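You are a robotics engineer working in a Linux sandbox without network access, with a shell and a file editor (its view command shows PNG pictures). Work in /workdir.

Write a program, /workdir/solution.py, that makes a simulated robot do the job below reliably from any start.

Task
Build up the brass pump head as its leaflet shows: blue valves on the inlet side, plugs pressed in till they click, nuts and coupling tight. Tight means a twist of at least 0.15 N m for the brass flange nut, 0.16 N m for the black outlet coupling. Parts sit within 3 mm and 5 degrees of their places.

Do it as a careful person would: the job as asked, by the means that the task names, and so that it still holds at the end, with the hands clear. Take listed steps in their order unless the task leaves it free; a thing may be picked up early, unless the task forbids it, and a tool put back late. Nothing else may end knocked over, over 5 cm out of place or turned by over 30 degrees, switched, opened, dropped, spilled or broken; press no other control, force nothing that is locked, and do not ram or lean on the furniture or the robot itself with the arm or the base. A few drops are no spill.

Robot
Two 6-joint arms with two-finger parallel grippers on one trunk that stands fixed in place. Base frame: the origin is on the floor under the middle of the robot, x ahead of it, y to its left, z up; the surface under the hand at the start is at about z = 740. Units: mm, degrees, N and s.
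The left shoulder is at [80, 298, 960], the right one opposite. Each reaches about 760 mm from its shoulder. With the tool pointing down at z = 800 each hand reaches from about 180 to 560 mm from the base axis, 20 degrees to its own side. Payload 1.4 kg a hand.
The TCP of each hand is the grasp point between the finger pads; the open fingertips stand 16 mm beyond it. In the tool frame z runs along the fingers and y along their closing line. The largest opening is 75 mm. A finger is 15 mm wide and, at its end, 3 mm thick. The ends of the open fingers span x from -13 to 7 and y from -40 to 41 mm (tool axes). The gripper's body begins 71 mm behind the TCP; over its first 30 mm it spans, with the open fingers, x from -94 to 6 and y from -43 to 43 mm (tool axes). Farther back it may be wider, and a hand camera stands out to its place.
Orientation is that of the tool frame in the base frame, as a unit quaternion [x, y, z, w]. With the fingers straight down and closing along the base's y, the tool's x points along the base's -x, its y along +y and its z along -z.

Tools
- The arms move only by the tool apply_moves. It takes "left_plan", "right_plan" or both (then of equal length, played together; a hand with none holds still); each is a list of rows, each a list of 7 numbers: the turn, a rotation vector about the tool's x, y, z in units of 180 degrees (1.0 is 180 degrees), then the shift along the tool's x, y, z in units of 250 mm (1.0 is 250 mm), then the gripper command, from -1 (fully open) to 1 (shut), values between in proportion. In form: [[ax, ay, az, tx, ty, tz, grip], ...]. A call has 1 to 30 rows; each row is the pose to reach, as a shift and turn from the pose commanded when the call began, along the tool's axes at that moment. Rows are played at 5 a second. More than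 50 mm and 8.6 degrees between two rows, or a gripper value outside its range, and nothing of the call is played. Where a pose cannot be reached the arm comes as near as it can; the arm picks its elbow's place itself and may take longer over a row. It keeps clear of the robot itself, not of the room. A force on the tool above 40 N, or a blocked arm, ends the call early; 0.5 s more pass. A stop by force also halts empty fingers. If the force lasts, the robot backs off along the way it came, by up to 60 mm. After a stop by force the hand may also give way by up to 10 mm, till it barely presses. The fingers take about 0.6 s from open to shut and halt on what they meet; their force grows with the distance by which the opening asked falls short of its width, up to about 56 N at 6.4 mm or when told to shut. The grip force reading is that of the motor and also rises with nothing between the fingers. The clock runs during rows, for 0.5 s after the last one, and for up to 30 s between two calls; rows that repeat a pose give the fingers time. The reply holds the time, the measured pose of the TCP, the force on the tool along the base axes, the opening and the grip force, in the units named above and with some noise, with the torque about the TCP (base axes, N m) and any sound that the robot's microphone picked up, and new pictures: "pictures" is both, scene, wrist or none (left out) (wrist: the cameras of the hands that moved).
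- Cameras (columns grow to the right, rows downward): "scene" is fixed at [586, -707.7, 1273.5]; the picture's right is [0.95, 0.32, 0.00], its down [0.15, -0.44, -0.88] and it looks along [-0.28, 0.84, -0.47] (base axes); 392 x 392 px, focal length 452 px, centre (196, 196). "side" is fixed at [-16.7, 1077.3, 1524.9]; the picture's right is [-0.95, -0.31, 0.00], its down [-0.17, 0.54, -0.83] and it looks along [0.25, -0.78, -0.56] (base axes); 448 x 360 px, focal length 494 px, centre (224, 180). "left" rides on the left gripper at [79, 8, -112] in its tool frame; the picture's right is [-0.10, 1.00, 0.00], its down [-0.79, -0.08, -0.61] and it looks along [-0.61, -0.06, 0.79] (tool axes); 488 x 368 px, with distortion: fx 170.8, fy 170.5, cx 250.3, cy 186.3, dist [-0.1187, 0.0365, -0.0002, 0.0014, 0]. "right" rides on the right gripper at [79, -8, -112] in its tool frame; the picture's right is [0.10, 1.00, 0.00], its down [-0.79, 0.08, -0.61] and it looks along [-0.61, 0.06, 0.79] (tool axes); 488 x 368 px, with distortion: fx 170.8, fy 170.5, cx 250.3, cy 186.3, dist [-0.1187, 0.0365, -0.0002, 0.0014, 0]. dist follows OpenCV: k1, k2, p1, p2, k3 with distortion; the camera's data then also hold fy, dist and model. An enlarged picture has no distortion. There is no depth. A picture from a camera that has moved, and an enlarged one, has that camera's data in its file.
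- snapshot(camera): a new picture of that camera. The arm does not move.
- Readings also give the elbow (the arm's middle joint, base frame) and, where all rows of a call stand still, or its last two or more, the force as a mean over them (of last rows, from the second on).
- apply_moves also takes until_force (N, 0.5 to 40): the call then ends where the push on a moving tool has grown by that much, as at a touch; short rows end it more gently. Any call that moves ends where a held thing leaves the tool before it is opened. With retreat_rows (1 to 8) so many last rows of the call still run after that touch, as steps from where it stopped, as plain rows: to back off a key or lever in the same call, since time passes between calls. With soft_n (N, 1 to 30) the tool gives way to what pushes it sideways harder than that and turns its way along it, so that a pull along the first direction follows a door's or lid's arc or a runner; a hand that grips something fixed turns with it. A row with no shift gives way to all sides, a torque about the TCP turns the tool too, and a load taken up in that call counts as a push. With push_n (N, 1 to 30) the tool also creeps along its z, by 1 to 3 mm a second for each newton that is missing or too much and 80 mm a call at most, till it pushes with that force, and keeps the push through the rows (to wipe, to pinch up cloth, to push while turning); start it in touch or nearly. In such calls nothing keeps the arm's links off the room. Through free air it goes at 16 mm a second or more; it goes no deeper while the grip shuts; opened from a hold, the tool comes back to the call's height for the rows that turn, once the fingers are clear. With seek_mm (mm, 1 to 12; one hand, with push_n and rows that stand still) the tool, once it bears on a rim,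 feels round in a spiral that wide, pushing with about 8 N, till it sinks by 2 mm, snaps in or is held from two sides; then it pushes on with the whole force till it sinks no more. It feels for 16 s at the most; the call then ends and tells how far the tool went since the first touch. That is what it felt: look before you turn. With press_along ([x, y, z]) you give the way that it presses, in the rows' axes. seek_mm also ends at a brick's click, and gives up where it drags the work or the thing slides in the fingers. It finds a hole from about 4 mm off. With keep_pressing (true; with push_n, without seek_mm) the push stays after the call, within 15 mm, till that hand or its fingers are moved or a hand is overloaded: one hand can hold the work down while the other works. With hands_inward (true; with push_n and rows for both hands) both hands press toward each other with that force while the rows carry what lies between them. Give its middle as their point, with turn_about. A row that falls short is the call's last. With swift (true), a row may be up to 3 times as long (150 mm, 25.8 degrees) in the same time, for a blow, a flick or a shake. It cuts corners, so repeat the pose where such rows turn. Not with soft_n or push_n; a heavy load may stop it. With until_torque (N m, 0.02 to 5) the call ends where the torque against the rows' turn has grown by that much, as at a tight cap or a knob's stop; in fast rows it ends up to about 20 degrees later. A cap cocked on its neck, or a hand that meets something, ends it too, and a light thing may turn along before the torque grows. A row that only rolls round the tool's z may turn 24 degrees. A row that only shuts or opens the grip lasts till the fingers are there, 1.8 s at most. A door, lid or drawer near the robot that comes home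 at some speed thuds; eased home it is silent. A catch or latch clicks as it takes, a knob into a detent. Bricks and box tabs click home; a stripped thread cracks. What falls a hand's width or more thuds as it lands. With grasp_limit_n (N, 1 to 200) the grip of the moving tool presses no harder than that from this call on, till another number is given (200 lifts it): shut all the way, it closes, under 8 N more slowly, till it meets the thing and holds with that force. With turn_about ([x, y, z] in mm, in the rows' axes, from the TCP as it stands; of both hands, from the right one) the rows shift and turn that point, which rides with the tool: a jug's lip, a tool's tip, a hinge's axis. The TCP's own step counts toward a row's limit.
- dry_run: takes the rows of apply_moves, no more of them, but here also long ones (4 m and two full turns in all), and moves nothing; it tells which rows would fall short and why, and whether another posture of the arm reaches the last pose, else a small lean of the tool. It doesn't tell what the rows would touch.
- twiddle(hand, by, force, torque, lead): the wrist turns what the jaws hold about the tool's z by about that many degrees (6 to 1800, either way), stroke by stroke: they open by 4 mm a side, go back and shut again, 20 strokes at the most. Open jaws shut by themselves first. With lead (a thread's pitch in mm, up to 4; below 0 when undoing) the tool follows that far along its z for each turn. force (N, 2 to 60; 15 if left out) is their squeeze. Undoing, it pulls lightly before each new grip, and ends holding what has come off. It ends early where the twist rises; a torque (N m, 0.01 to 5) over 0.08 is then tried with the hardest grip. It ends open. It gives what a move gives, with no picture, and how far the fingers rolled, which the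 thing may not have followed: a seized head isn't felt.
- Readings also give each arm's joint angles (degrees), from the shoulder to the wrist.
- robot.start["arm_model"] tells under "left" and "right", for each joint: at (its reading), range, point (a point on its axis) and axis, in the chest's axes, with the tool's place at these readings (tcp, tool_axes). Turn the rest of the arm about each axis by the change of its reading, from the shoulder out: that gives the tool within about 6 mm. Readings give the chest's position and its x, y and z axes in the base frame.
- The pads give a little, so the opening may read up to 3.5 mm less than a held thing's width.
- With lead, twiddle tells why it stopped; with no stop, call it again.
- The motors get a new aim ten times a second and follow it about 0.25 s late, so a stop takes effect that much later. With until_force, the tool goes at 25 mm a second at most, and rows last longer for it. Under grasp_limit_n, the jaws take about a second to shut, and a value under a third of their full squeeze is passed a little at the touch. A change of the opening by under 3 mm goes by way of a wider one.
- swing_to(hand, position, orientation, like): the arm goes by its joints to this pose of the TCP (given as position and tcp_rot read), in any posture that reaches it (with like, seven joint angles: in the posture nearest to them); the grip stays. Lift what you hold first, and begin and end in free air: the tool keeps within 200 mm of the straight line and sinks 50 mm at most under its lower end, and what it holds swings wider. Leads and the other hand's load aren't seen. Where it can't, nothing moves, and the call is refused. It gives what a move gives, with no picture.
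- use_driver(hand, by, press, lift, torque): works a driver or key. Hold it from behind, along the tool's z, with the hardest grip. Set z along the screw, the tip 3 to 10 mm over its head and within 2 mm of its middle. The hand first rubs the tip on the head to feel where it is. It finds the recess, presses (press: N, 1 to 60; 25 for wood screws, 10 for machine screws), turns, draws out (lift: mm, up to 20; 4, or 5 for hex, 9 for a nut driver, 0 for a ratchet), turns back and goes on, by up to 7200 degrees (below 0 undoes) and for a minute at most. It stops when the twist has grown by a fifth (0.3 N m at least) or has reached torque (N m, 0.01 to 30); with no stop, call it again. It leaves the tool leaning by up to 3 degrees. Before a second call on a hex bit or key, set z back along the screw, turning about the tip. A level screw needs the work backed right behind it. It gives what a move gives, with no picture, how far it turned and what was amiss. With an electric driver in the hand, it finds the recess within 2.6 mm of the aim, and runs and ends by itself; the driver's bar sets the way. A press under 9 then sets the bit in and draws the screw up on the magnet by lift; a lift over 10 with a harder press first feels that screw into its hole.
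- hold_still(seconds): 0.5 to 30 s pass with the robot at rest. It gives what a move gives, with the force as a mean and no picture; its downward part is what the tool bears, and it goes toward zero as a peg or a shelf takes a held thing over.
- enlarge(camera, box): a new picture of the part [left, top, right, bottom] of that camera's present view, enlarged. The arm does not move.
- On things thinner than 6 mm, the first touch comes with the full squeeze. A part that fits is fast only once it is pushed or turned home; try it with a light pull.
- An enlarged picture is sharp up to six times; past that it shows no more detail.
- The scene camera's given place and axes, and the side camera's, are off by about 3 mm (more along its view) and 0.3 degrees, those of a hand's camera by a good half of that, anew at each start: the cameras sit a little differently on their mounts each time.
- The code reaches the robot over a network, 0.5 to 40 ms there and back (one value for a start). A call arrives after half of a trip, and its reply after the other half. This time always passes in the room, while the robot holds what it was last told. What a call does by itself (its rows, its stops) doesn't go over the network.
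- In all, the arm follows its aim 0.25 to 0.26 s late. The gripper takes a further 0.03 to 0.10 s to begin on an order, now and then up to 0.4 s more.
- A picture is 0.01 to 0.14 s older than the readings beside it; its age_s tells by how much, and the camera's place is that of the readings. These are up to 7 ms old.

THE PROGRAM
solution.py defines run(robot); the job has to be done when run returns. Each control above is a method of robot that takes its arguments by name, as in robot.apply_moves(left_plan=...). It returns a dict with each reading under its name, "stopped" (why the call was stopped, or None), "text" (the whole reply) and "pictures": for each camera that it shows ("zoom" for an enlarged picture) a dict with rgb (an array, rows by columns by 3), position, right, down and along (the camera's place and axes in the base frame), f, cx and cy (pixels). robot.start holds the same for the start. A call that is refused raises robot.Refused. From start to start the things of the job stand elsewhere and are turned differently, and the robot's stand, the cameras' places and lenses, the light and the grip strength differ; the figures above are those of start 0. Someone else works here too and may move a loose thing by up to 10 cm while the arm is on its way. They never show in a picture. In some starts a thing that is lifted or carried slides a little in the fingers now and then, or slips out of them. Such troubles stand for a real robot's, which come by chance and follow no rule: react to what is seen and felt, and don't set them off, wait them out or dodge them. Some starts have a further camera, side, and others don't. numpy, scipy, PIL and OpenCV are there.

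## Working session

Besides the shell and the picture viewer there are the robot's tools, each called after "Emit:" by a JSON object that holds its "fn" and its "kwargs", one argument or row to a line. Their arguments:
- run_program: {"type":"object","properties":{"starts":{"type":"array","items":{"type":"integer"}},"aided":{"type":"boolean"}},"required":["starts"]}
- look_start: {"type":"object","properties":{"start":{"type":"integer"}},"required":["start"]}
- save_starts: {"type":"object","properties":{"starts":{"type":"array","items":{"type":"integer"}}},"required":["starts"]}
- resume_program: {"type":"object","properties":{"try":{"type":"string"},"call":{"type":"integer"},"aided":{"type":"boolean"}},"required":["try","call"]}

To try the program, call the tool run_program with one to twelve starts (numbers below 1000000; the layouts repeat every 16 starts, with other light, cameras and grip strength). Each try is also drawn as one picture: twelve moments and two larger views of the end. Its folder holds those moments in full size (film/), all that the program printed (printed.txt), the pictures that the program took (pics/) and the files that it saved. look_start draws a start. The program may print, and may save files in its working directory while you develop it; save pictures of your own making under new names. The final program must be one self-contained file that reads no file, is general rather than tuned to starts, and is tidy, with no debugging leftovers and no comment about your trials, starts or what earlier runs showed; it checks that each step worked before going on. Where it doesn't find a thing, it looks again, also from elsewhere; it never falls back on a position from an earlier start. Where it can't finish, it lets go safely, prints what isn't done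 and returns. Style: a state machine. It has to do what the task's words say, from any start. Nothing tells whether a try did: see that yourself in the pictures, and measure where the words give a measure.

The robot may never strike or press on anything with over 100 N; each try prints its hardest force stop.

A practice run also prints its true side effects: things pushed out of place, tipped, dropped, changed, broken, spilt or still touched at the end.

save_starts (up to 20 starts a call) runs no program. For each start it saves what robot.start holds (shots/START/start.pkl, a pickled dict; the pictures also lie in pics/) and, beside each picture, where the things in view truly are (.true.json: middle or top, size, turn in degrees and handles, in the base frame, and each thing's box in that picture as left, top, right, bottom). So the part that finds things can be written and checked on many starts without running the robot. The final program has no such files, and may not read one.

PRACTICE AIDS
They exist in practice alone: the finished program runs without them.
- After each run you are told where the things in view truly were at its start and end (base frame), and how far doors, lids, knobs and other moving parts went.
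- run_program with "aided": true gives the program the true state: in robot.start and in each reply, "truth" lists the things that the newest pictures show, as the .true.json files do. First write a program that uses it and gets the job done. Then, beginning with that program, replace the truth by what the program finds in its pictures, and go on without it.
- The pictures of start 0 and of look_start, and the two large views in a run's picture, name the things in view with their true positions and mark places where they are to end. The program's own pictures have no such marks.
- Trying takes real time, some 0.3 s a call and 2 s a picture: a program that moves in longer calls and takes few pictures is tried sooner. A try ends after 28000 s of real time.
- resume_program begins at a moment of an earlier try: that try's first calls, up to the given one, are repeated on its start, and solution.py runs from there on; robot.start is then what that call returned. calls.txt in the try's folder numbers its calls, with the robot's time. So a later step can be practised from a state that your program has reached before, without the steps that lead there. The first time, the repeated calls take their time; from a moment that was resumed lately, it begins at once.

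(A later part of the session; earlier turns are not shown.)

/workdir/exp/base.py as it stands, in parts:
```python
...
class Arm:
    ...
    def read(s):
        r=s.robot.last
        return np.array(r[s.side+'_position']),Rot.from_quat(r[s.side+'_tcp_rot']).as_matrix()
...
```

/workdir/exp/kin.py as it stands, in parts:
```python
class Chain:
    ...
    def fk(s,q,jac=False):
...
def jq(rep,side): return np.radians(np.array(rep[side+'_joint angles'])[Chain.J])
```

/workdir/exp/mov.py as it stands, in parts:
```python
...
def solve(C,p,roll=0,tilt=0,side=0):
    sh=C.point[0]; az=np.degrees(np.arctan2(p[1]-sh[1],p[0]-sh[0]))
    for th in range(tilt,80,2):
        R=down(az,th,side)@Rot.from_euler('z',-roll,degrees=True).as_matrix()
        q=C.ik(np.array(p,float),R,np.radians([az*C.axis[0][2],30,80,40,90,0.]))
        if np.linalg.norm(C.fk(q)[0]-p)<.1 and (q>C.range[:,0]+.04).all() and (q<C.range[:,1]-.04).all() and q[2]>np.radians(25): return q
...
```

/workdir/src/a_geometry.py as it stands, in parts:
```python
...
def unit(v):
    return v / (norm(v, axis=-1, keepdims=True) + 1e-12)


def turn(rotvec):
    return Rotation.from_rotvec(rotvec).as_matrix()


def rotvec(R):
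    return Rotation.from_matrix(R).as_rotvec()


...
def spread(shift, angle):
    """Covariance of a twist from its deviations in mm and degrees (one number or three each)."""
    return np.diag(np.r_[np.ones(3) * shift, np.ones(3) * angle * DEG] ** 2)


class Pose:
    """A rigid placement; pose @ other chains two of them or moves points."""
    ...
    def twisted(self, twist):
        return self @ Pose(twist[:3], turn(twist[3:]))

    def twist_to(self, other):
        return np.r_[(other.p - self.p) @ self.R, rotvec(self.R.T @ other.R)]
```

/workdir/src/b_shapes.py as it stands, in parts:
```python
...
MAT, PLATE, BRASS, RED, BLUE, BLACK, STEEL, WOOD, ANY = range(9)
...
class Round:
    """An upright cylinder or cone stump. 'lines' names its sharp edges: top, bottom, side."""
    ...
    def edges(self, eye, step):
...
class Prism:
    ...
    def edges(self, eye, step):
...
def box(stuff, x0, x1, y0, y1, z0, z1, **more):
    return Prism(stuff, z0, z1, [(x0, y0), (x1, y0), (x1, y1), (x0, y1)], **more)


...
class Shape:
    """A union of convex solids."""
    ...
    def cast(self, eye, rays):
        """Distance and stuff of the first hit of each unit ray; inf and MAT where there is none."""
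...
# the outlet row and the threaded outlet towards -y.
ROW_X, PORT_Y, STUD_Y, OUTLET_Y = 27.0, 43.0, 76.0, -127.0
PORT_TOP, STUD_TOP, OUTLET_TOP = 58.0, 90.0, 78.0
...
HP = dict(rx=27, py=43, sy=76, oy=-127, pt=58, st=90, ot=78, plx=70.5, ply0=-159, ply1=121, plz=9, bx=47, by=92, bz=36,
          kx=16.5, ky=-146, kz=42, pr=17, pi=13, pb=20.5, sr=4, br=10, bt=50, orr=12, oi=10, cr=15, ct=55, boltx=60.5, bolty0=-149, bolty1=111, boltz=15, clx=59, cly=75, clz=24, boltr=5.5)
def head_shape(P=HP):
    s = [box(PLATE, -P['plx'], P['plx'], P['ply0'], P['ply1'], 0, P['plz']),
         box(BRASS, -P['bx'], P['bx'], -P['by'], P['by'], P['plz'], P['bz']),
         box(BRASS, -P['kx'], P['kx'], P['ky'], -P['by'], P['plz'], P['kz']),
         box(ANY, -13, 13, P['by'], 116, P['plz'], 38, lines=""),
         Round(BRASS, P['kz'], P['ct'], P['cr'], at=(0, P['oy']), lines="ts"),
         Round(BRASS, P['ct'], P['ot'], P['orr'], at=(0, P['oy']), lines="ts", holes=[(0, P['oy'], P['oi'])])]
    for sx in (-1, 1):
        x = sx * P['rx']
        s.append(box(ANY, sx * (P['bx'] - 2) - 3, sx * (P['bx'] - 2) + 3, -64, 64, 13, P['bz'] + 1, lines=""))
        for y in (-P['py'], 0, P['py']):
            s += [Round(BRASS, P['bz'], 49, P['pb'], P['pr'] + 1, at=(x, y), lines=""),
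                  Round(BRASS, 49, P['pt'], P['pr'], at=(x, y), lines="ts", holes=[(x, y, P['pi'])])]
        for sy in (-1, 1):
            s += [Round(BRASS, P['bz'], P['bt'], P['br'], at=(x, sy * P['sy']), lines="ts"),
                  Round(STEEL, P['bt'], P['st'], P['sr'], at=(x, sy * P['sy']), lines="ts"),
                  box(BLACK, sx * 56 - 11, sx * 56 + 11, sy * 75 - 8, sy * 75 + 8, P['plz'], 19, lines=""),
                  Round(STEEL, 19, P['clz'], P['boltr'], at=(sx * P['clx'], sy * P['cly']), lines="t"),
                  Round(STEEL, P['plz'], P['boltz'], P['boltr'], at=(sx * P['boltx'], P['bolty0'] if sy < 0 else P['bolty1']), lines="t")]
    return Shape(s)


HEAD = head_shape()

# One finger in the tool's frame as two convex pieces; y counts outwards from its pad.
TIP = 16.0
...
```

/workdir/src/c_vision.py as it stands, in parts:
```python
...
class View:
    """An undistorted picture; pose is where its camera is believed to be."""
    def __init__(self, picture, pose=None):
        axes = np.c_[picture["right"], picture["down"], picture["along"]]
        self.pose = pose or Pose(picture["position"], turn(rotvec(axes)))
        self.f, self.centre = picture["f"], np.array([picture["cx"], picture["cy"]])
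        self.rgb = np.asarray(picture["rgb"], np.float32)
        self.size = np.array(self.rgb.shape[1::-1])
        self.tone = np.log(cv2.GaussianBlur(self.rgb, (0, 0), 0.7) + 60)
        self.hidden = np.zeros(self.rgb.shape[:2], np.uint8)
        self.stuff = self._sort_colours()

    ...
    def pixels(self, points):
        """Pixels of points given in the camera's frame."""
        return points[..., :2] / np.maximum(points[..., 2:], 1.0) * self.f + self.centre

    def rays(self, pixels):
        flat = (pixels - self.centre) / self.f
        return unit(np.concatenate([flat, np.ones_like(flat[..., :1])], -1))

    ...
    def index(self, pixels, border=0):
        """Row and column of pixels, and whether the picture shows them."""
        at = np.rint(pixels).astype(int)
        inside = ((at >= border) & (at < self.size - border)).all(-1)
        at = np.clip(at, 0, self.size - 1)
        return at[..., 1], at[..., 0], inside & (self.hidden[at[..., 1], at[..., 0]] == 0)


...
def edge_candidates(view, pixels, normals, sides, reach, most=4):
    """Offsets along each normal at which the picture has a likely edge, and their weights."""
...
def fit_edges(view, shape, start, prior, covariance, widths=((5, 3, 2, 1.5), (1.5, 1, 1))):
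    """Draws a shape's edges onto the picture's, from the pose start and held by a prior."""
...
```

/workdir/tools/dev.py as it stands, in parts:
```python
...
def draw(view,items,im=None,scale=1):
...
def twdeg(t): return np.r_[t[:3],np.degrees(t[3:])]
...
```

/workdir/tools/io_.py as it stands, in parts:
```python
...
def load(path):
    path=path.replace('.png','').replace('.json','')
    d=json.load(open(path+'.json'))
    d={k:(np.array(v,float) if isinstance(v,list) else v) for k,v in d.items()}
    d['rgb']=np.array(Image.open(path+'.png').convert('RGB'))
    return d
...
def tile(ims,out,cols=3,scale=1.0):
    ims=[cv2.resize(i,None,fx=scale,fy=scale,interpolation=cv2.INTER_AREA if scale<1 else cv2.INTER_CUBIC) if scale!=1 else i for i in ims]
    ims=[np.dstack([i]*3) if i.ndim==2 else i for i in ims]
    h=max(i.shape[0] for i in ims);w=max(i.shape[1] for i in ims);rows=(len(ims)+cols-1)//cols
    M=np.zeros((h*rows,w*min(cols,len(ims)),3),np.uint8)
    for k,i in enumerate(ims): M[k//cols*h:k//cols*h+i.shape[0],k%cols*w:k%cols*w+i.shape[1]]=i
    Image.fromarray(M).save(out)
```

View /workdir/view/a.png

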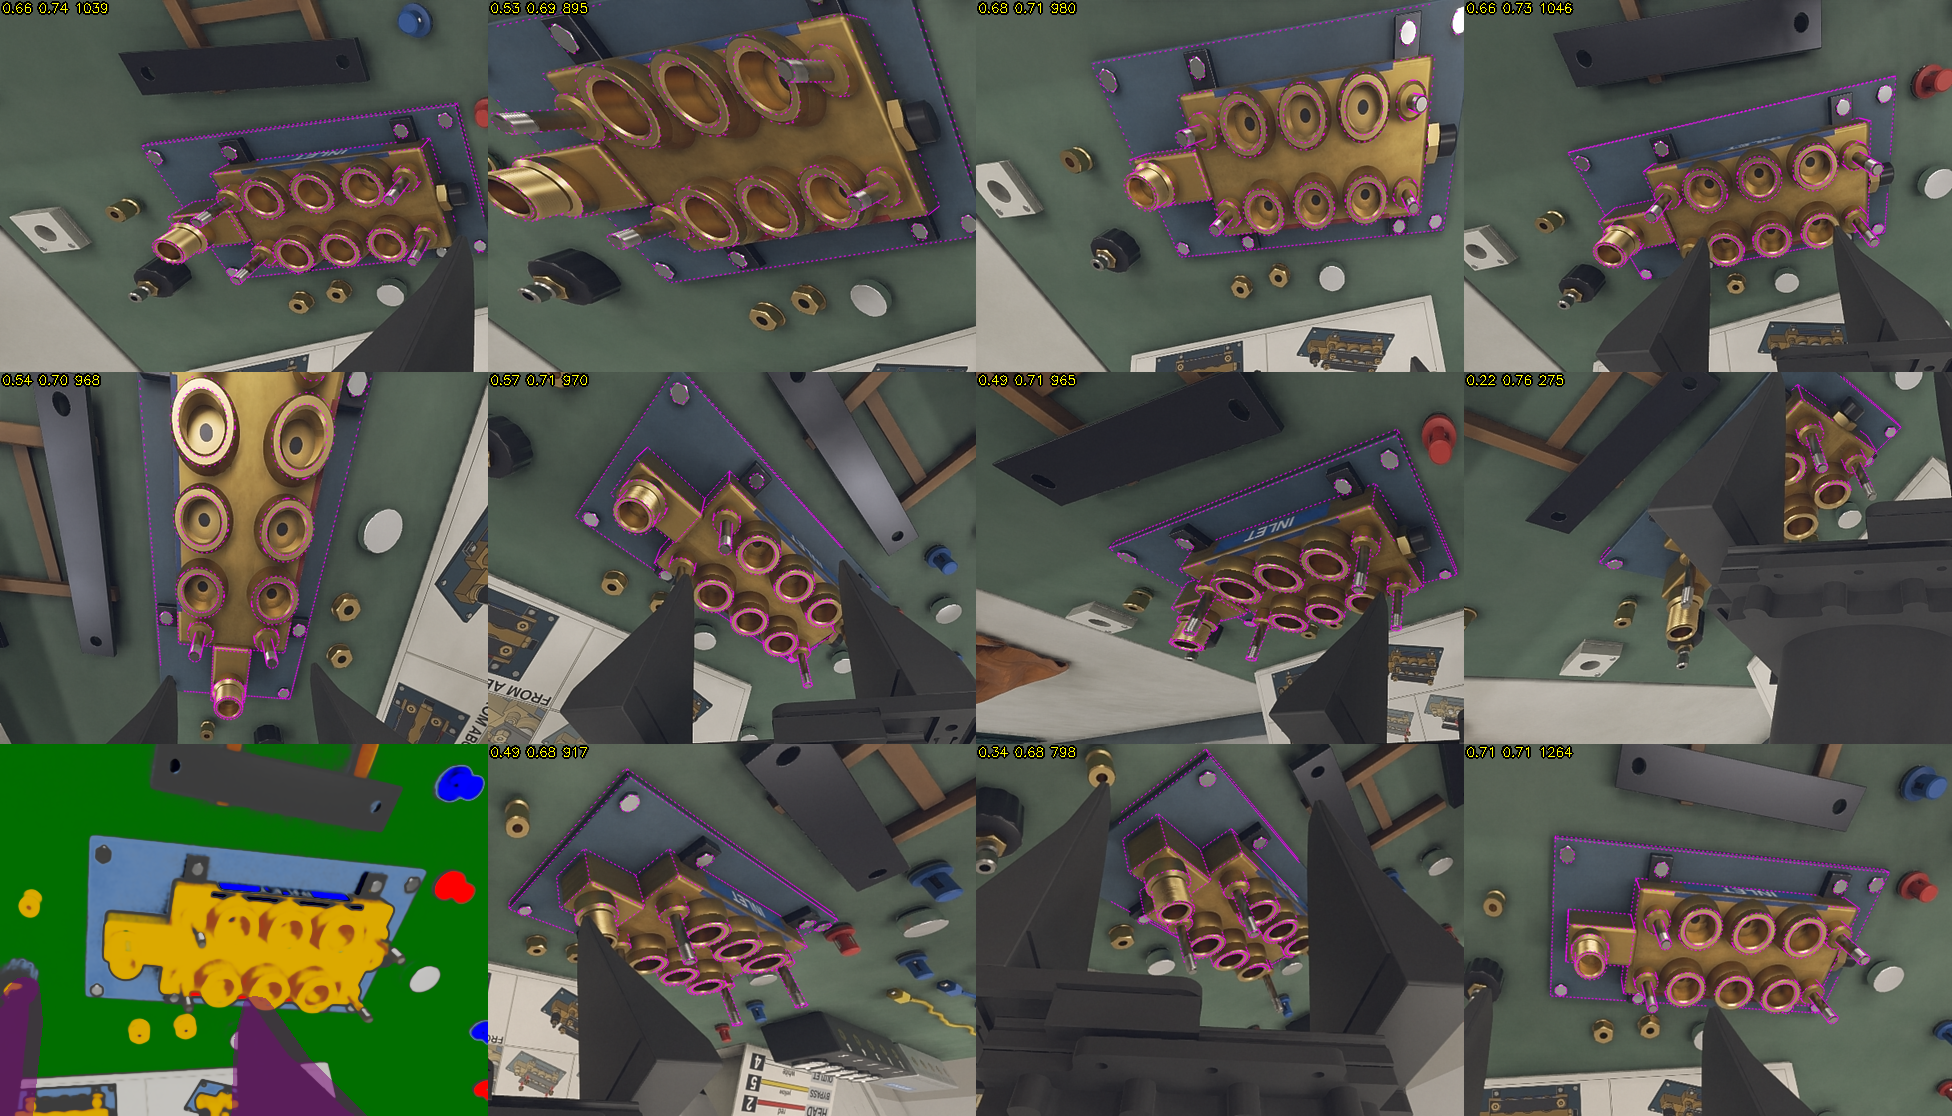

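```bash
cd /workdir; cat > tools/ba.py <<'E'
from dev import *
def bundle(make,P,free,obs,widths=(2,1.5,1,1,.8,.8),step=2.5,prior=None,verbose=True):
    """obs: list of [view,pose]; refines dict P in place"""
    for width in widths:
        S=make(P); SP=[make({**P,k:P[k]+1e-4}) for k in free]
        n=len(free); Hs=np.eye(n+2)*.3; bs=np.zeros(n+2); back=[]; sup=[]
        for o in obs:
            view,pose=o[:2]; eye=pose.inv.p
            pts,tan=S.edges(eye,step); D=[s.edges(eye,step)[0] for s in SP]
            if any(len(d)!=len(pts) for d in D): back.append(None); continue
            seen=pose@pts
            keep=view.index(view.pixels(seen),4)[2]&(seen[:,2]>20)
            keep[keep]=S.cast(eye,unit(pts[keep]-eye))[0]>norm(pts[keep]-eye,axis=1)-.8
            D=np.array([(d-pts)[keep]/1e-4 for d in D]); pts,tan,seen=pts[keep],tan[keep],seen[keep]
            pix=view.pixels(seen); al=unit(view.pixels(pose@(pts+.1*tan))-pix); nor=np.c_[-al[:,1],al[:,0]]
            aside=nor*np.maximum(2.,.8*view.f/seen[:,2:])
            sides=[S.cast(eye,view.rays(pix+s*aside)@pose.R)[1] for s in(-1,1)]
            pl,w=edge_candidates(view,pix,nor,sides,3*width)
            push=np.c_[nor,-(nor*seen[:,:2]).sum(1)/seen[:,2]]*view.f/seen[:,2:]@pose.R
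            J=np.c_[push,np.cross(pts,push)]; K=np.c_[(D*push).sum(2).T,nor]
            lk=w*np.exp(-.5*(pl/width)**2); tot=lk.sum(1); tg=(lk*pl).sum(1)/(tot+1e-9); tr=tot/(tot+.15)
            A=(J.T*tr)@J+(np.eye(6)*1e-2 if prior is None else np.linalg.inv(prior)); B=(J.T*tr)@K; a=(J.T*tr)@tg; Ai=np.linalg.inv(A)
            Hs+=(K.T*tr)@K-B.T@Ai@B; bs+=(K.T*tr)@tg-B.T@Ai@a; back.append((Ai,B,a)); sup.append(tr.mean())
        full=np.linalg.solve(Hs,bs)
        d=np.r_[np.linalg.solve(Hs[:n,:n],bs[:n]),0,0]
        for k,x in zip(free,d): P[k]+=x
        for o,b in zip(obs,back):
            if b: o[1]=o[1].twisted(b[0]@(b[2]-b[1]@d))
        if verbose: print(width,round(np.mean(sup),3),round(np.abs(d).max(),3),'pp',full[n:])
    print({k:round(float(P[k]),2) for k in P})
E
cat > /tmp/a.py <<'E'
from ba import *
D=pickle.load(open('/tmp/D.pkl','rb')); obs=[]
for s in D:
    for p in D[s][1]:
        if 'fit' in p and p['fit'][2]>.62 and p['fit'][3]>850:
            obs.append(p)
print(len(obs)); O=[]
for p in obs[::2]:
    v=View(load(p['file']))
    if p['hidden'] is not None: v.hidden=p['hidden']
    O.append([v,Pose(*p['fit'][:2])])
P=dict(HP)
bundle(head_shape,P,[k for k in P if k not in('sy','pb')],O,widths=(2,2,1.5,1.5,1,1,1,.8,.8,.8))
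O.sort(key=lambda o:-o[0].f/norm(o[1].p))
ims=[]
for n in (4,5,7,8):
    v=View(load(f'runs/005_start2/pics/00{n}_zoom')); S=head_shape(P); pr=v.pose.inv@Pose([407.6,-16,740]); cov=spread(10,2)
    f=fit_edges(v,S,pr,pr,cov);f=fit_edges(v,S,f.pose,pr,cov); ims.append(draw(v,[(S,f.pose,(255,0,255))],scale=2))
tile(ims,'view/a.png',2)
E
time ./py /tmp/a.py
```

```text
101
2 0.811 3.127 pp [-0.26 -0.72]
2 0.823 1.257 pp [-0.33 -0.65]
1.5 0.803 0.457 pp [-0.35 -0.55]
1.5 0.805 0.258 pp [-0.33 -0.53]
1 0.766 0.41 pp [-0.31 -0.49]
1 0.768 0.186 pp [-0.3  -0.51]
1 0.769 0.114 pp [-0.32 -0.54]
0.8 0.742 0.116 pp [-0.35 -0.6 ]
0.8 0.743 0.075 pp [-0.35 -0.64]
0.8 0.744 0.057 pp [-0.35 -0.66]
{'rx': 27.01, 'py': 42.96, 'sy': 76.0, 'oy': -128.0, 'pt': 54.34, 'st': 87.38, 'ot': 74.74, 'plx': 71.64, 'ply0': -159.67, 'ply1': 121.67, 'plz': 6.73, 'bx': 46.84, 'by': 91.24, 'bz': 31.5, 'kx': 16.06, 'ky': -143.61, 'kz': 37.79, 'pr': 16.36, 'pi': 11.45, 'pb': 20.5, 'sr': 3.68, 'br': 9.93, 'bt': 47.12, 'orr': 11.68, 'oi': 11.48, 'cr': 15.09, 'ct': 51.14, 'boltx': 60.99, 'bolty0': -149.02, 'bolty1': 111.0, 'boltz': 11.37, 'clx': 59.01, 'cly': 75.04, 'clz': 19.8, 'boltr': 5.59}
real	2m10.082s
user	2m8.417s
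sys	0m1.029s
```

View /workdir/view/a.png

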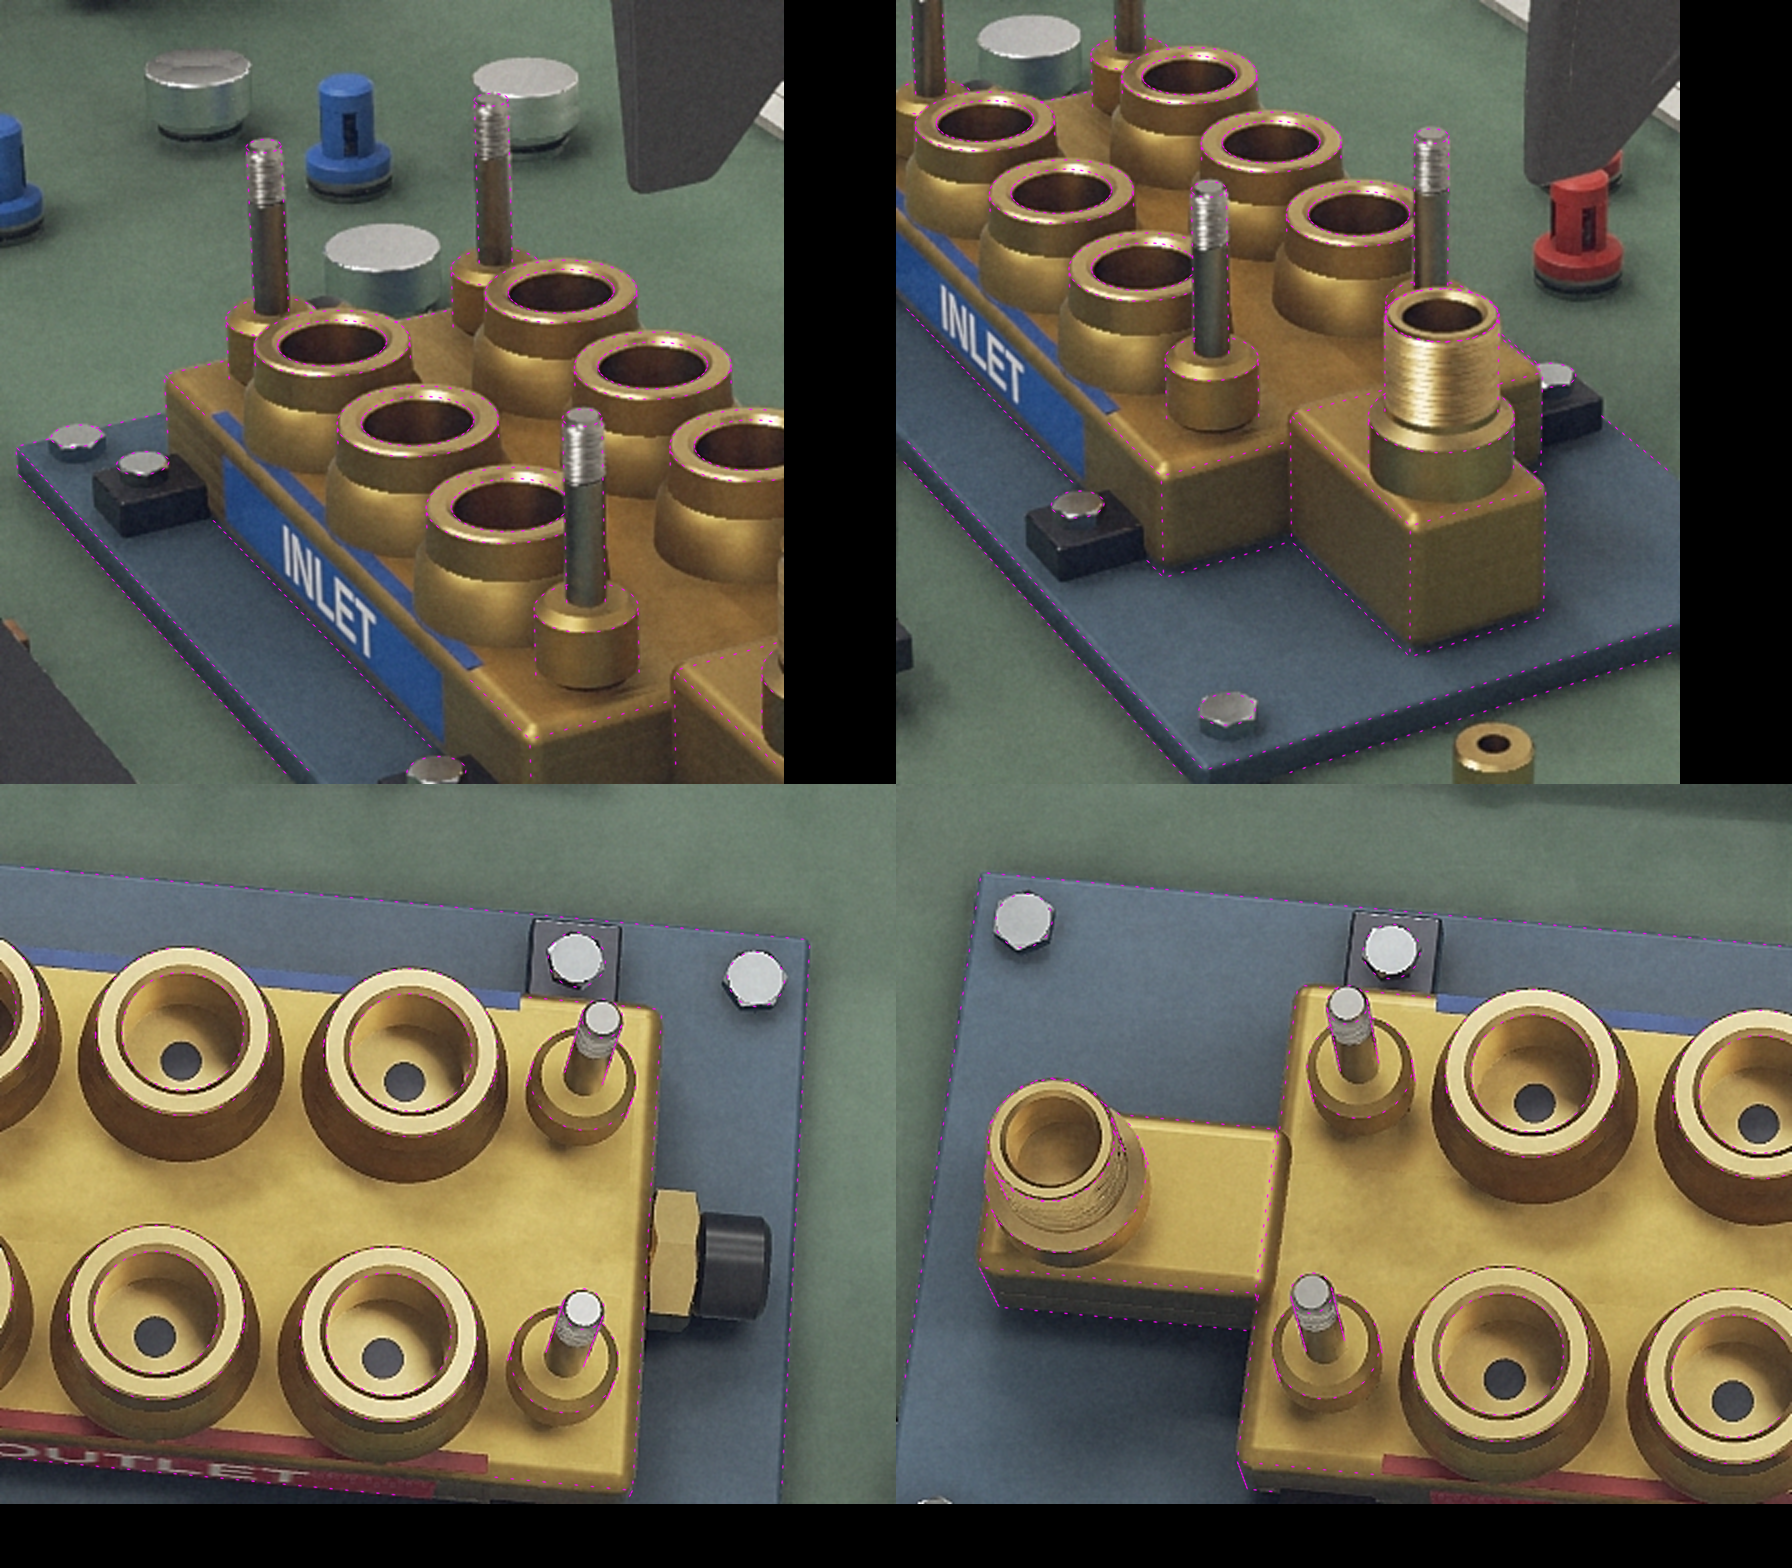

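```bash
cd /workdir; python3 - <<'E'
import re
s=open('src/b_shapes.py').read()
s=re.sub(r"HP = dict\(.*?\)\n", "HP = {'rx': 27, 'py': 43, 'sy': 76.0, 'oy': -128.0, 'pt': 55.3, 'st': 88.4, 'ot': 75.5, 'plx': 71.64, 'ply0': -159.67, 'ply1': 121.67, 'plz': 7.7, 'bx': 46.84, 'by': 91.24, 'bz': 32.5, 'kx': 16.06, 'ky': -143.61, 'kz': 38.8, 'pr': 16.36, 'pi': 11.45, 'pb': 20.5, 'sr': 3.68, 'br': 9.93, 'bt': 48.1, 'orr': 11.68, 'oi': 8.5, 'cr': 15.09, 'ct': 52.1, 'boltx': 61, 'bolty0': -149, 'bolty1': 111.0, 'boltz': 12.4, 'clx': 59, 'cly': 75, 'clz': 20.8, 'boltr': 5.59, 'b0':9.5}\n", s, flags=re.S)
s=s.replace("P['ply1'], 0, P['plz'])","P['ply1'], 1, P['plz'])").replace("P['by'], P['plz'], P['bz'])","P['by'], P['b0'], P['bz'], lines='tb')").replace("P['by'], P['plz'], P['kz'])","P['by'], P['b0'], P['kz'], lines='tb')")
open('src/b_shapes.py','w').write(s)
s=open('src/c_vision.py').read()
s=s.replace('np.array([picture["cx"], picture["cy"]])','np.array([picture["cx"], picture["cy"]]) - 0.5')
open('src/c_vision.py','w').write(s)
E
cat > /tmp/a.py <<'E'
from ba import *
D=pickle.load(open('/tmp/D.pkl','rb')); obs=[]
def mk(p):
    v=View(load(p['file']))
    if p['hidden'] is not None: v.hidden=p['hidden']
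    pr=Pose(*p['fit'][:2]); f=fit_edges(v,S,pr,pr,spread(20,5)); f=fit_edges(v,S,f.pose,f.pose,spread(20,5),((1.5,1,.8),))
    p['fit']=(f.pose.p,f.pose.R,f.support,f.count,0); p['info']=f.information
    return [v,f.pose]
S=HEAD
for s in D:
    for p in D[s][1]:
        if 'fit' in p and p['fit'][2]>.62 and p['fit'][3]>850: obs.append(p)
O=[mk(p) for p in obs[1::2]]
P=dict(HP)
bundle(head_shape,P,[k for k in P if k not in('sy','pb','rx','py','oy','boltx','bolty0','bolty1','clx','cly')],O,widths=(1.5,1,1,.8,.8,.8))
S=head_shape(P)
for s in D:
    for p in D[s][1]:
        if 'fit' in p: mk(p)
pickle.dump(D,open('/tmp/D2.pkl','wb'))
def readpose(rep,s): return Pose(rep[s+'_position'],Rotation.from_quat(rep[s+'_tcp_rot']).as_matrix())
for s in (0,1,3):
    H=Pose(*D[s][2]); H=Pose([*H.p[:2],740],np.eye(3))
    for p in D[s][1]:
        if 'fit' in p and p['cam'] in('left','right'):
            v=View(load(p['file'])); tool=readpose(p['rep'],p['cam']); true=H@Pose(*p['fit'][:2]).inv@v.pose.inv@tool
            print(s,p['cam'][0],'%.2f %4d'%p['fit'][2:4],np.delete(p['rep'][p['cam']+'_joint angles'],2).astype(int),true.p-tool.p,np.degrees(rotvec(true.R@tool.R.T)),np.degrees(rotvec(tool.R.T@true.R)))
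E
time ./py /tmp/a.py
```

```text
1.5 0.804 0.576 pp [ 0.12 -0.31]
1 0.771 0.514 pp [ 0.15 -0.26]
1 0.772 0.175 pp [ 0.15 -0.27]
0.8 0.749 0.168 pp [ 0.16 -0.29]
0.8 0.749 0.065 pp [ 0.16 -0.31]
0.8 0.749 0.034 pp [ 0.17 -0.32]
{'rx': 27.0, 'py': 43.0, 'sy': 76.0, 'oy': -128.0, 'pt': 55.29, 'st': 88.26, 'ot': 75.34, 'plx': 71.68, 'ply0': -159.75, 'ply1': 121.72, 'plz': 7.52, 'bx': 47.19, 'by': 91.53, 'bz': 32.03, 'kx': 16.52, 'ky': -144.73, 'kz': 38.5, 'pr': 16.41, 'pi': 11.38, 'pb': 20.5, 'sr': 3.75, 'br': 9.91, 'bt': 48.09, 'orr': 11.82, 'oi': 8.21, 'cr': 15.05, 'ct': 52.11, 'boltx': 61.0, 'bolty0': -149.0, 'bolty1': 111.0, 'boltz': 12.33, 'clx': 59.0, 'cly': 75.0, 'clz': 20.75, 'boltr': 5.61, 'b0': 10.94}
0 l 0.75 1003 [ 0 10 85 85 89  0] [ 2.35 -0.44 -1.81] [ 1.7  -1.96  1.72] [-1.7  -1.95 -1.73]
0 l 0.72  531 [ 0 41 46 82 89  0] [ 0.33 -2.5   0.16] [ 1.32 -1.46  1.95] [-1.62 -1.45 -1.72]
0 l 0.71  849 [25 45 39 82 89 25] [ 1.51 -2.93 -0.51] [ 0.9  -2.19  1.56] [-1.16 -2.33 -1.13]
0 l 0.74 1082 [32 46 60 73 89 27] [ 0.4  -3.94 -1.39] [ 1.02 -2.06  1.68] [-1.22 -1.96 -1.67]
0 l 0.73  999 [ 44  58  38  81  89 -35] [-0.94 -5.64 -1.11] [ 0.21 -2.58  2.48] [-2.63 -0.21 -2.42]
0 l 0.75 1028 [39 39 72 70 89 92] [-1.05 -3.65 -2.95] [ 1.02 -2.25  0.31] [ 1.17 -2.16 -0.38]
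0 l 0.73  916 [ 17   8 122  26  89   2] [-2.79 -3.48  0.62] [ 0.06 -0.99  3.35] [-1.56 -1.01 -2.95]
0 l 0.77  266 [ 31  19 110  52 108  -6] [ 2.67 -5.89 -1.84] [-0.56 -3.54  2.  ] [-1.56 -2.34 -2.99]
0 l 0.74 1130 [38 26 65 83 91 38] [ 4.78 -4.52 -1.92] [ 0.51 -3.23  1.22] [-0.57 -3.27 -1.08]
0 r 0.78  875 [ 0 11 84 84 89  0] [-0.64 -2.39 -0.83] [ 1.36 -3.92  5.45] [-1.32 -3.88 -5.48]
0 r 0.75  672 [ 0 41 47 82 89  0] [-2.44 -2.92  3.31] [ 0.51 -3.58  5.62] [-1.35 -3.55 -5.5 ]
0 r 0.74  888 [30 46 36 80 89 26] [-4.14  1.85  2.62] [ 0.63 -3.33  5.97] [-1.85 -2.54 -6.1 ]
0 r 0.77 1077 [37 57 41 80 89 26] [-1.51  2.71  0.19] [ 2.28 -2.33  5.36] [-1.91 -2.61 -5.38]
0 r 0.75  959 [ 43  56  45  79  89 -34] [ 1.43  5.37 -1.69] [ 2.54 -1.68  4.34] [ 1.14 -2.78 -4.38]
0 r 0.77  979 [37 36 77 68 89 91] [-8.25  3.67  1.38] [ 2.1  -2.04  6.4 ] [-2.86  0.32 -6.42]
0 r 0.77  860 [ 23  12 118  26  89   2] [-4.32  1.14  3.93] [ 0.23 -2.92  4.53] [-0.98 -2.71 -4.56]
0 r 0.76  889 [ 21  21 106  53  71 -26] [ 2.09  2.47 -1.43] [ 2.45 -5.02  4.62] [ 1.3  -3.63 -6.14]
0 r 0.76 1170 [37 26 65 83 88 37] [-2.37  4.47  0.85] [ 2.61 -2.9   6.15] [-2.86 -2.52 -6.21]
1 l 0.76  953 [ 0 10 85 84 89  0] [0.81 1.91 1.72] [ 1.21 -3.18  2.15] [-1.27 -3.17 -2.12]
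1 l 0.76  748 [ 0 41 46 82 89  0] [-0.95 -0.41  3.5 ] [ 0.75 -2.91  2.36] [-1.18 -2.9  -2.19]
1 l 0.75  373 [21 49 36 65 89 26] [-5.45 -3.46  4.9 ] [-1.27 -2.25  2.25] [ 0.48 -2.66 -2.1 ]
1 l 0.75 1098 [26 64 27 77 89 27] [ 1.12 -7.26 11.67] [-1.74 -4.73  2.37] [ 1.41 -4.93 -2.16]
1 l 0.74  911 [ 37  65  25  73  90 -35] [-8.6   0.36  2.79] [-1.42 -2.51  3.07] [-2.66 -1.61 -2.83]
1 l 0.74 1014 [32 59 36 82 90 92] [-1.35 -6.59  2.12] [-0.54 -3.24  1.89] [ 3.08 -1.17 -1.87]
1 l 0.75  870 [13 27 97 32 90  2] [-2.56 -2.28  5.05] [-0.62 -2.59  2.95] [-0.98 -2.69 -2.75]
1 l 0.79  312 [ 24  38  81  62 108  -8] [-0.55 -3.65  1.35] [-0.67 -4.29  2.48] [-1.56 -3.   -3.69]
1 l 0.75  982 [38 29 65 84 90 38] [-1.   -5.49  1.37] [-0.89 -3.31  2.15] [ 0.81 -3.32 -2.17]
1 r 0.77  980 [ 0 10 84 84 89  0] [5.15 2.18 1.2 ] [ 1.4  -3.05 -0.5 ] [-1.38 -3.06  0.5 ]
1 r 0.78  721 [ 0 42 43 83 89  0] [3.11 0.07 2.56] [ 1.49 -2.8  -0.46] [-1.37 -2.81  0.7 ]
1 r 0.77  301 [25 51 32 62 89 27] [-0.64  3.58  5.87] [ 1.63 -1.72  0.39] [-1.76 -1.63  0.05]
1 r 0.75 1142 [30 62 30 69 89 27] [0.24 3.83 2.39] [ 2.09 -1.6  -0.22] [-1.9  -1.78  0.46]
1 r 0.75  878 [ 36  65  25  74  90 -36] [-0.45  5.    0.9 ] [ 2.25 -1.4  -0.67] [ 0.82 -2.44  0.93]
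1 r 0.77  975 [31 59 36 84 90 93] [-0.1   4.43  1.13] [ 2.11 -1.75 -0.32] [-2.54  1.04  0.33]
1 r 0.77  943 [18 30 93 34 90  2] [2.07 4.55 5.11] [ 1.72 -1.84 -0.29] [-0.94 -2.26  0.68]
1 r 0.76  747 [ 15  38  77  64  71 -25] [4.   5.31 1.01] [ 1.42 -2.65 -0.69] [ 0.68 -2.99 -0.3 ]
1 r 0.77  884 [38 28 65 84 88 37] [0.97 8.95 0.2 ] [ 2.39 -1.42 -0.34] [-2.38 -1.45  0.29]
3 l 0.77  852 [ 0 10 84 85 89  0] [ 5.04 -0.67 -1.61] [ 0.31  2.23 -0.87] [-0.34  2.23  0.86]
3 l 0.74  464 [ 0 42 44 82 89  0] [ 2.88 -1.15 -3.  ] [ 0.47  2.72 -0.92] [-0.3   2.73  0.98]
3 l 0.74  731 [36 47 36 71 89 27] [ 3.98  7.1  -8.4 ] [ 3.16  1.94 -1.  ] [-2.36  2.66  1.45]
3 l 0.76 1065 [43 59 36 74 89 27] [ 6.94  9.64 -5.57] [ 2.97  1.57 -1.06] [-2.27  2.42  1.18]
3 l 0.74  946 [ 52  63  29  71  90 -35] [ 8.64 11.19 -8.44] [3.32 1.29 0.17] [1.16 3.37 0.12]
3 l 0.75 1048 [48 59 38 80 89 92] [ 5.33 11.2  -9.45] [ 3.23  1.46 -2.35] [-3.35 -1.09  2.39]
3 l 0.76  747 [ 32  18 111  28  90   2] [ 2.42  6.61 -6.84] [2.76 2.9  0.25] [-1.01  3.88  0.1 ]
3 l 0.76  232 [ 47  29  96  56 108  -7] [11.23  6.24 -2.12] [ 1.97  1.27 -0.62] [-0.14  2.04  1.29]
3 l 0.76 1115 [38 28 65 84 91 38] [ 8.42  6.87 -3.93] [ 2.79  1.2  -1.86] [-2.72  1.2   1.96]
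3 r 0.75 1085 [ 0 11 84 84 89  0] [ 2.65  0.18 -1.44] [ 2.36 -1.79  0.69] [-2.34 -1.8  -0.72]
3 r 0.71  832 [ 0 42 45 82 89  0] [ 1.54 -1.33  0.72] [ 2.11 -1.43  1.21] [-2.26 -1.44 -0.87]
3 r 0.72  947 [18 42 45 83 89 25] [ 2.25 -0.57 -0.14] [ 1.71 -0.84  1.76] [-2.02 -0.51 -1.54]
3 r 0.74 1078 [25 41 74 68 89 26] [ 0.   -3.02 -1.5 ] [1.69 0.55 0.35] [-1.65  0.57 -0.47]
3 r 0.71  940 [ 31  39  76  65  89 -34] [ 1.48 -1.79 -4.18] [ 1.91  0.14 -0.72] [-0.91 -1.71  0.67]
3 r 0.73 1003 [24 21 98 61 89 91] [-0.52  0.97 -0.14] [ 1.72 -0.28  1.69] [-0.94  1.42 -1.73]
3 r 0.75  830 [  6   6 124  25  90   2] [-0.55  0.61 -0.2 ] [ 1.9  -0.49  0.78] [-2.02 -0.63  0.01]
3 r 0.75  729 [  0  14 114  52  71 -26] [ 4.82  0.1  -0.85] [ 1.95 -2.16  0.42] [-0.83 -2.58 -1.14]
3 r 0.73 1101 [38 27 65 82 88 37] [ 1.59  3.45 -2.55] [ 2.33 -0.45  2.36] [-2.44 -0.31 -2.26]
real	1m14.936s
user	1m13.269s
sys	0m1.484s
```

```bash
cd /workdir; python3 - <<'E'
import re
s=open('src/b_shapes.py').read()
a=s.index('ROW_X, PORT_Y'); b=s.index('# One finger')
s=s[:a]+'''ROW_X, PORT_Y, STUD_Y = 27.0, 43.0, 76.0
PORTS = [(x, y) for x in (-ROW_X, ROW_X) for y in (-PORT_Y, 0.0, PORT_Y)]
STUDS = [(x, y) for x in (-ROW_X, ROW_X) for y in (-STUD_Y, STUD_Y)]
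OUTLET = (0.0, -128.0)
PORT_TOP, STUD_TOP, OUTLET_TOP = 56.0, 89.0, 76.0
HEAD = Shape(
    [box(PLATE, -71.7, 71.7, -159.7, 121.7, 1, 7.5),
     box(BRASS, -47.1, 47.1, -91.5, 91.5, 10.5, 32.2, lines="tb"),
     box(BRASS, -16.5, 16.5, -144.5, -91.5, 10.5, 38.5, lines="tb"),
     box(ANY, -13, 13, 91.5, 116, 7.5, 36, lines=""),
     Round(BRASS, 38.5, 52.1, 15, at=OUTLET, lines="ts"),
     Round(BRASS, 52.1, 75.3, 11.8, at=OUTLET, lines="ts", holes=[(*OUTLET, 8.2)])]
    + [box(ANY, x - 3, x + 3, -64, 64, 12, 34, lines="") for x in (-45, 45)]
    + [Round(BRASS, 32.2, 47, 20.5, 17.4, at=at, lines="") for at in PORTS]
    + [Round(BRASS, 47, 55.3, 16.4, at=at, lines="ts", holes=[(*at, 11.4)]) for at in PORTS]
    + [Round(BRASS, 32.2, 48.1, 9.9, at=at, lines="ts") for at in STUDS]
    + [Round(STEEL, 48.1, 88.3, 3.75, at=at, lines="ts") for at in STUDS]
    + [box(BLACK, x - 11, x + 11, y - 8, y + 8, 7.5, 17, lines="") for x in (-56, 56) for y in (-75, 75)]
    + [Round(STEEL, 17, 20.75, 5.6, at=(x, y), lines="t") for x in (-59, 59) for y in (-75, 75)]
    + [Round(STEEL, 7.5, 12.3, 5.6, at=(x, y), lines="t") for x in (-61, 61) for y in (-149, 111)])

'''+s[b:]
open('src/b_shapes.py','w').write(s)
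E
cat > /tmp/a.py <<'E'
from dev import *
Rot=Rotation
exec(open('exp/kin.py').read())
D=pickle.load(open('/tmp/D2.pkl','rb'))
def readpose(rep,s): return Pose(rep[s+'_position'],Rotation.from_quat(rep[s+'_tcp_rot']).as_matrix())
names=[f'off{i}' for i in range(6)]+[f'sc{i}' for i in range(6)]+[f'bl{i}' for i in range(6)]+[f'g{i}' for i in range(1,5)]+[f'gs{i}' for i in range(3,5)]+[f'base{i}' for i in range(6)]+[f'tool{i}' for i in range(6)]
sets=[]
for s in D:
    H=Pose(*D[s][2]); H=Pose([*H.p[:2],740],turn(Z*(45*DEG if s==8 else 0)))
    st,LOG=pickle.load(open(f'runs/006_start{s}/log.pkl','rb'))
    for side in('left','right'):
        C=Chain(D[s][0],side); F=[];y=[];N=[]; qs=[l['qc'] for l in LOG if 'qc' in l and l['cmd'][0]==side]
        for k,p in enumerate([p for p in D[s][1] if p['cam']==side]):
            if p['fit'][2]<.66 or p['fit'][3]<450: continue
            pic=load(p['file']); cam=Pose(pic['position'],turn(rotvec(np.c_[pic['right'],pic['down'],pic['along']])))
            q=jq(p['rep'],side); tp,tR,J,P=C.fk(q,True); tool=Pose(tp,tR); true=H@Pose(*p['fit'][:2]).inv@cam.inv@tool
            Rt=np.kron(np.eye(2),tR.T); Jt=Rt@J
            masses=[(1,(P[1]+P[2])/2,1.2),(2,(P[2]+P[3])/2,.85),(3,P[4],.46),(4,P[5],.35),(5,tool@[-44,0,-110],.7)]
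            tau=np.array([sum(np.cross(c-P[j],-Z*9.81*m/1000)@J[3:,j] for i,c,m in masses if i>=j) for j in range(6)])
            sg=np.clip((qs[k+1]-qs[k])/.02,-1,1)
            if s==0 and side=='left': print(tau)
            F.append(np.c_[Jt*DEG,Jt*(q-np.radians([20,40,70,65,90,10]))*DEG,Jt*sg*DEG,(Jt*tau)[:,1:5]*DEG,(Jt*np.tanh(tau/.05))[:,3:5]*DEG,(tool.inv@H).adjoint*np.r_[1,1,1,DEG,DEG,DEG],np.diag([1,1,1,DEG,DEG,DEG])])
            y.append(tool.twist_to(true)); A=(tool.inv@H).adjoint; N.append(A@np.linalg.inv(p['info'])@A.T)
        sets.append((s,side,np.vstack(F),np.concatenate(y),N))
from scipy.linalg import block_diag
n=len(names); var=np.ones(n); mu=np.zeros(n); nv=np.r_[.3,.3,.3,[(.1*DEG)**2]*3]
for it in range(600):
    M=[];V=[];R=[];RV=[]
    for s,side,F,y,N in sets:
        Nn=np.tile(nv,len(N)); Sg=np.linalg.inv(F*var@F.T+np.diag(Nn)+.3*block_diag(*N)); a=Sg@(y-F@mu)
        M.append(mu+var*(F.T@a)); V.append(var-var**2*np.einsum('ij,ik,kj->j',F,Sg,F)); R.append((Nn*a).reshape(-1,6)); RV.append((Nn-Nn**2*np.diag(Sg)).reshape(-1,6))
    M=np.array(M); mu=M.mean(0)*[k[:2] in('bl','gs') or k[0]=='g' for k in names]; var=((M-mu)**2).mean(0)+np.mean(V,0); nv=(np.vstack(R)**2+np.vstack(RV)).mean(0)
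print('; '.join('%s %.2f+-%.2f'%(k,m,v**.5) for k,m,v in zip(names,mu,var))); print(twdeg(nv**.5))
for (s,side,F,y,N),m in zip(sets,M): print(s,side,twdeg((y-F@m).reshape(-1,6).std(0)),m[:6],m[12:18],m[-6:])
E
time ./py /tmp/a.py
```

```text
[0.   6.31 4.9  0.16 0.   0.  ]
[ 0.   10.13  5.05  0.43  0.   -0.  ]
[ 0.   10.5   5.05  0.52  0.   -0.  ]
[ 0.   10.48  4.95  0.17  0.    0.  ]
[ 0.   11.49  4.97  0.21  0.   -0.  ]
[0.   9.71 4.87 0.13 0.   0.  ]
[ 0.    6.21  5.03  0.78  0.   -0.  ]
[ 0.    8.46  4.99  0.3  -0.01 -0.  ]
off0 -0.00+-0.27; off1 -0.00+-0.05; off2 -0.00+-0.08; off3 0.00+-1.64; off4 -0.00+-1.31; off5 -0.00+-2.46; sc0 -0.00+-0.01; sc1 -0.00+-0.08; sc2 0.00+-0.69; sc3 -0.00+-0.05; sc4 -0.00+-0.14; sc5 0.00+-0.19; bl0 -0.13+-0.00; bl1 -0.14+-0.24; bl2 0.20+-0.22; bl3 -0.27+-0.27; bl4 -0.11+-0.09; bl5 -0.76+-0.28; g1 0.06+-0.02; g2 -0.04+-0.02; g3 0.64+-1.01; g4 7.86+-0.26; gs3 -0.03+-1.85; gs4 -0.97+-0.26; base0 0.00+-11.34; base1 -0.00+-2.84; base2 0.00+-2.88; base3 -0.00+-0.75; base4 -0.00+-1.10; base5 -0.00+-0.31; tool0 0.00+-1.58; tool1 0.00+-0.98; tool2 -0.00+-2.42; tool3 -0.00+-0.01; tool4 -0.00+-0.15; tool5 -0.00+-0.16
[2.17 0.98 2.63 0.07 0.37 0.27]
0 left [0.76 0.34 0.86 0.04 0.11 0.26] [ 0.28 -0.   -0.   -0.64  1.74  2.13] [-0.13 -0.05  0.18 -0.23 -0.14 -0.87] [-0.88 -0.28 -0.86  0.   -0.09 -0.  ]
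0 right [0.97 0.71 0.84 0.05 0.1  0.17] [-0.09 -0.01  0.   -1.11 -1.23 -5.58] [-0.13 -0.05  0.1  -0.27 -0.12 -0.8 ] [ 0.29 -0.24 -1.09 -0.   -0.09 -0.02]
1 left [2.27 0.71 3.01 0.1  0.29 0.17] [ 0.15 -0.01 -0.02 -0.97  0.94  2.85] [-0.13 -0.28  0.16 -0.75 -0.2  -0.55] [ 0.84 -0.72 -1.86 -0.    0.02  0.  ]
1 right [1.   0.66 0.69 0.06 0.09 0.13] [-0.24 -0.   -0.02 -1.03 -1.49  0.16] [-0.13 -0.07  0.05 -0.08 -0.1  -0.45] [-1.56 -0.28 -1.43 -0.    0.03  0.01]
3 left [1.04 0.68 0.88 0.04 0.18 0.25] [ 0.11  0.    0.01  1.3   0.31 -0.66] [-0.13 -0.08  0.18 -0.06 -0.08 -0.81] [-0.6   0.1   0.71 -0.    0.    0.  ]
3 right [1.   0.84 1.1  0.1  0.18 0.27] [-0.31  0.01  0.01  1.47 -2.13 -1.3 ] [-0.13 -0.03  0.28 -0.28 -0.15 -0.93] [ 0.95  0.13 -0.59 -0.    0.01 -0.01]
7 left [1.66 1.2  0.58 0.08 0.18 0.24] [-0.    0.   -0.    1.71 -0.11 -3.27] [-0.13 -0.15  0.11 -0.34 -0.23 -1.23] [-1.46  0.6  -4.2   0.   -0.05  0.  ]
7 right [0.73 0.3  2.03 0.05 0.27 0.29] [-0.09 -0.   -0.   -0.13 -0.15  3.98] [-0.13 -0.27  0.1  -0.22 -0.09 -1.18] [-1.34 -0.58 -0.95  0.   -0.03  0.03]
8 left [0.27 0.39 0.49 0.05 0.13 0.14] [-0.14 -0.   -0.    0.2  -1.37 -3.08] [-0.13 -0.04  0.1  -0.16 -0.08 -0.58] [ 1.26 -0.31 -1.2  -0.   -0.03  0.02]
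8 right [5.5  1.47 7.94 0.15 1.06 0.54] [ 0.12  0.   -0.   -1.46 -2.88  2.09] [-0.13 -0.92  0.87 -1.01  0.02 -0.62] [-1.64 -0.12 -1.4   0.   -0.31  0.01]
10 left [0.97 0.65 0.77 0.04 0.17 0.11] [-0.17 -0.   -0.    1.18 -0.12 -2.44] [-0.13 -0.16  0.19 -0.04 -0.08 -0.53] [-0.08  1.6  -0.31  0.    0.04 -0.02]
10 right [0.98 0.7  0.53 0.06 0.16 0.15] [-0.07  0.   -0.01 -0.86 -1.21 -0.04] [-0.13 -0.07  0.06 -0.12 -0.09 -0.62] [-0.85  1.12 -1.45 -0.   -0.09 -0.02]
12 left [1.57 0.64 1.11 0.08 0.25 0.13] [ 0.37  0.    0.01  1.21  1.42 -1.24] [-0.13 -0.04  0.26 -0.23 -0.11 -1.04] [ 1.94 -1.29 -1.52  0.    0.05  0.03]
12 right [1.04 0.45 0.88 0.08 0.18 0.18] [-0.16  0.    0.    0.57 -0.52 -0.08] [-0.13 -0.07  0.32 -0.18 -0.14 -0.93] [ 1.25  0.39 -2.28  0.   -0.01 -0.01]
14 left [0.96 0.66 0.44 0.03 0.12 0.11] [-0.13 -0.    0.    0.88 -0.36  0.58] [-0.13 -0.08  0.08 -0.14 -0.1  -0.5 ] [ 2.68  0.19 -1.03  0.    0.01 -0.01]
14 right [0.86 0.69 0.79 0.06 0.15 0.09] [-0.01  0.01  0.02  1.26 -0.32 -1.28] [-0.13  0.06  0.15 -0.23 -0.12 -0.5 ] [ 0.57  0.34  0.83 -0.    0.03 -0.01]
real	0m4.372s
user	0m4.231s
sys	0m0.134s
```

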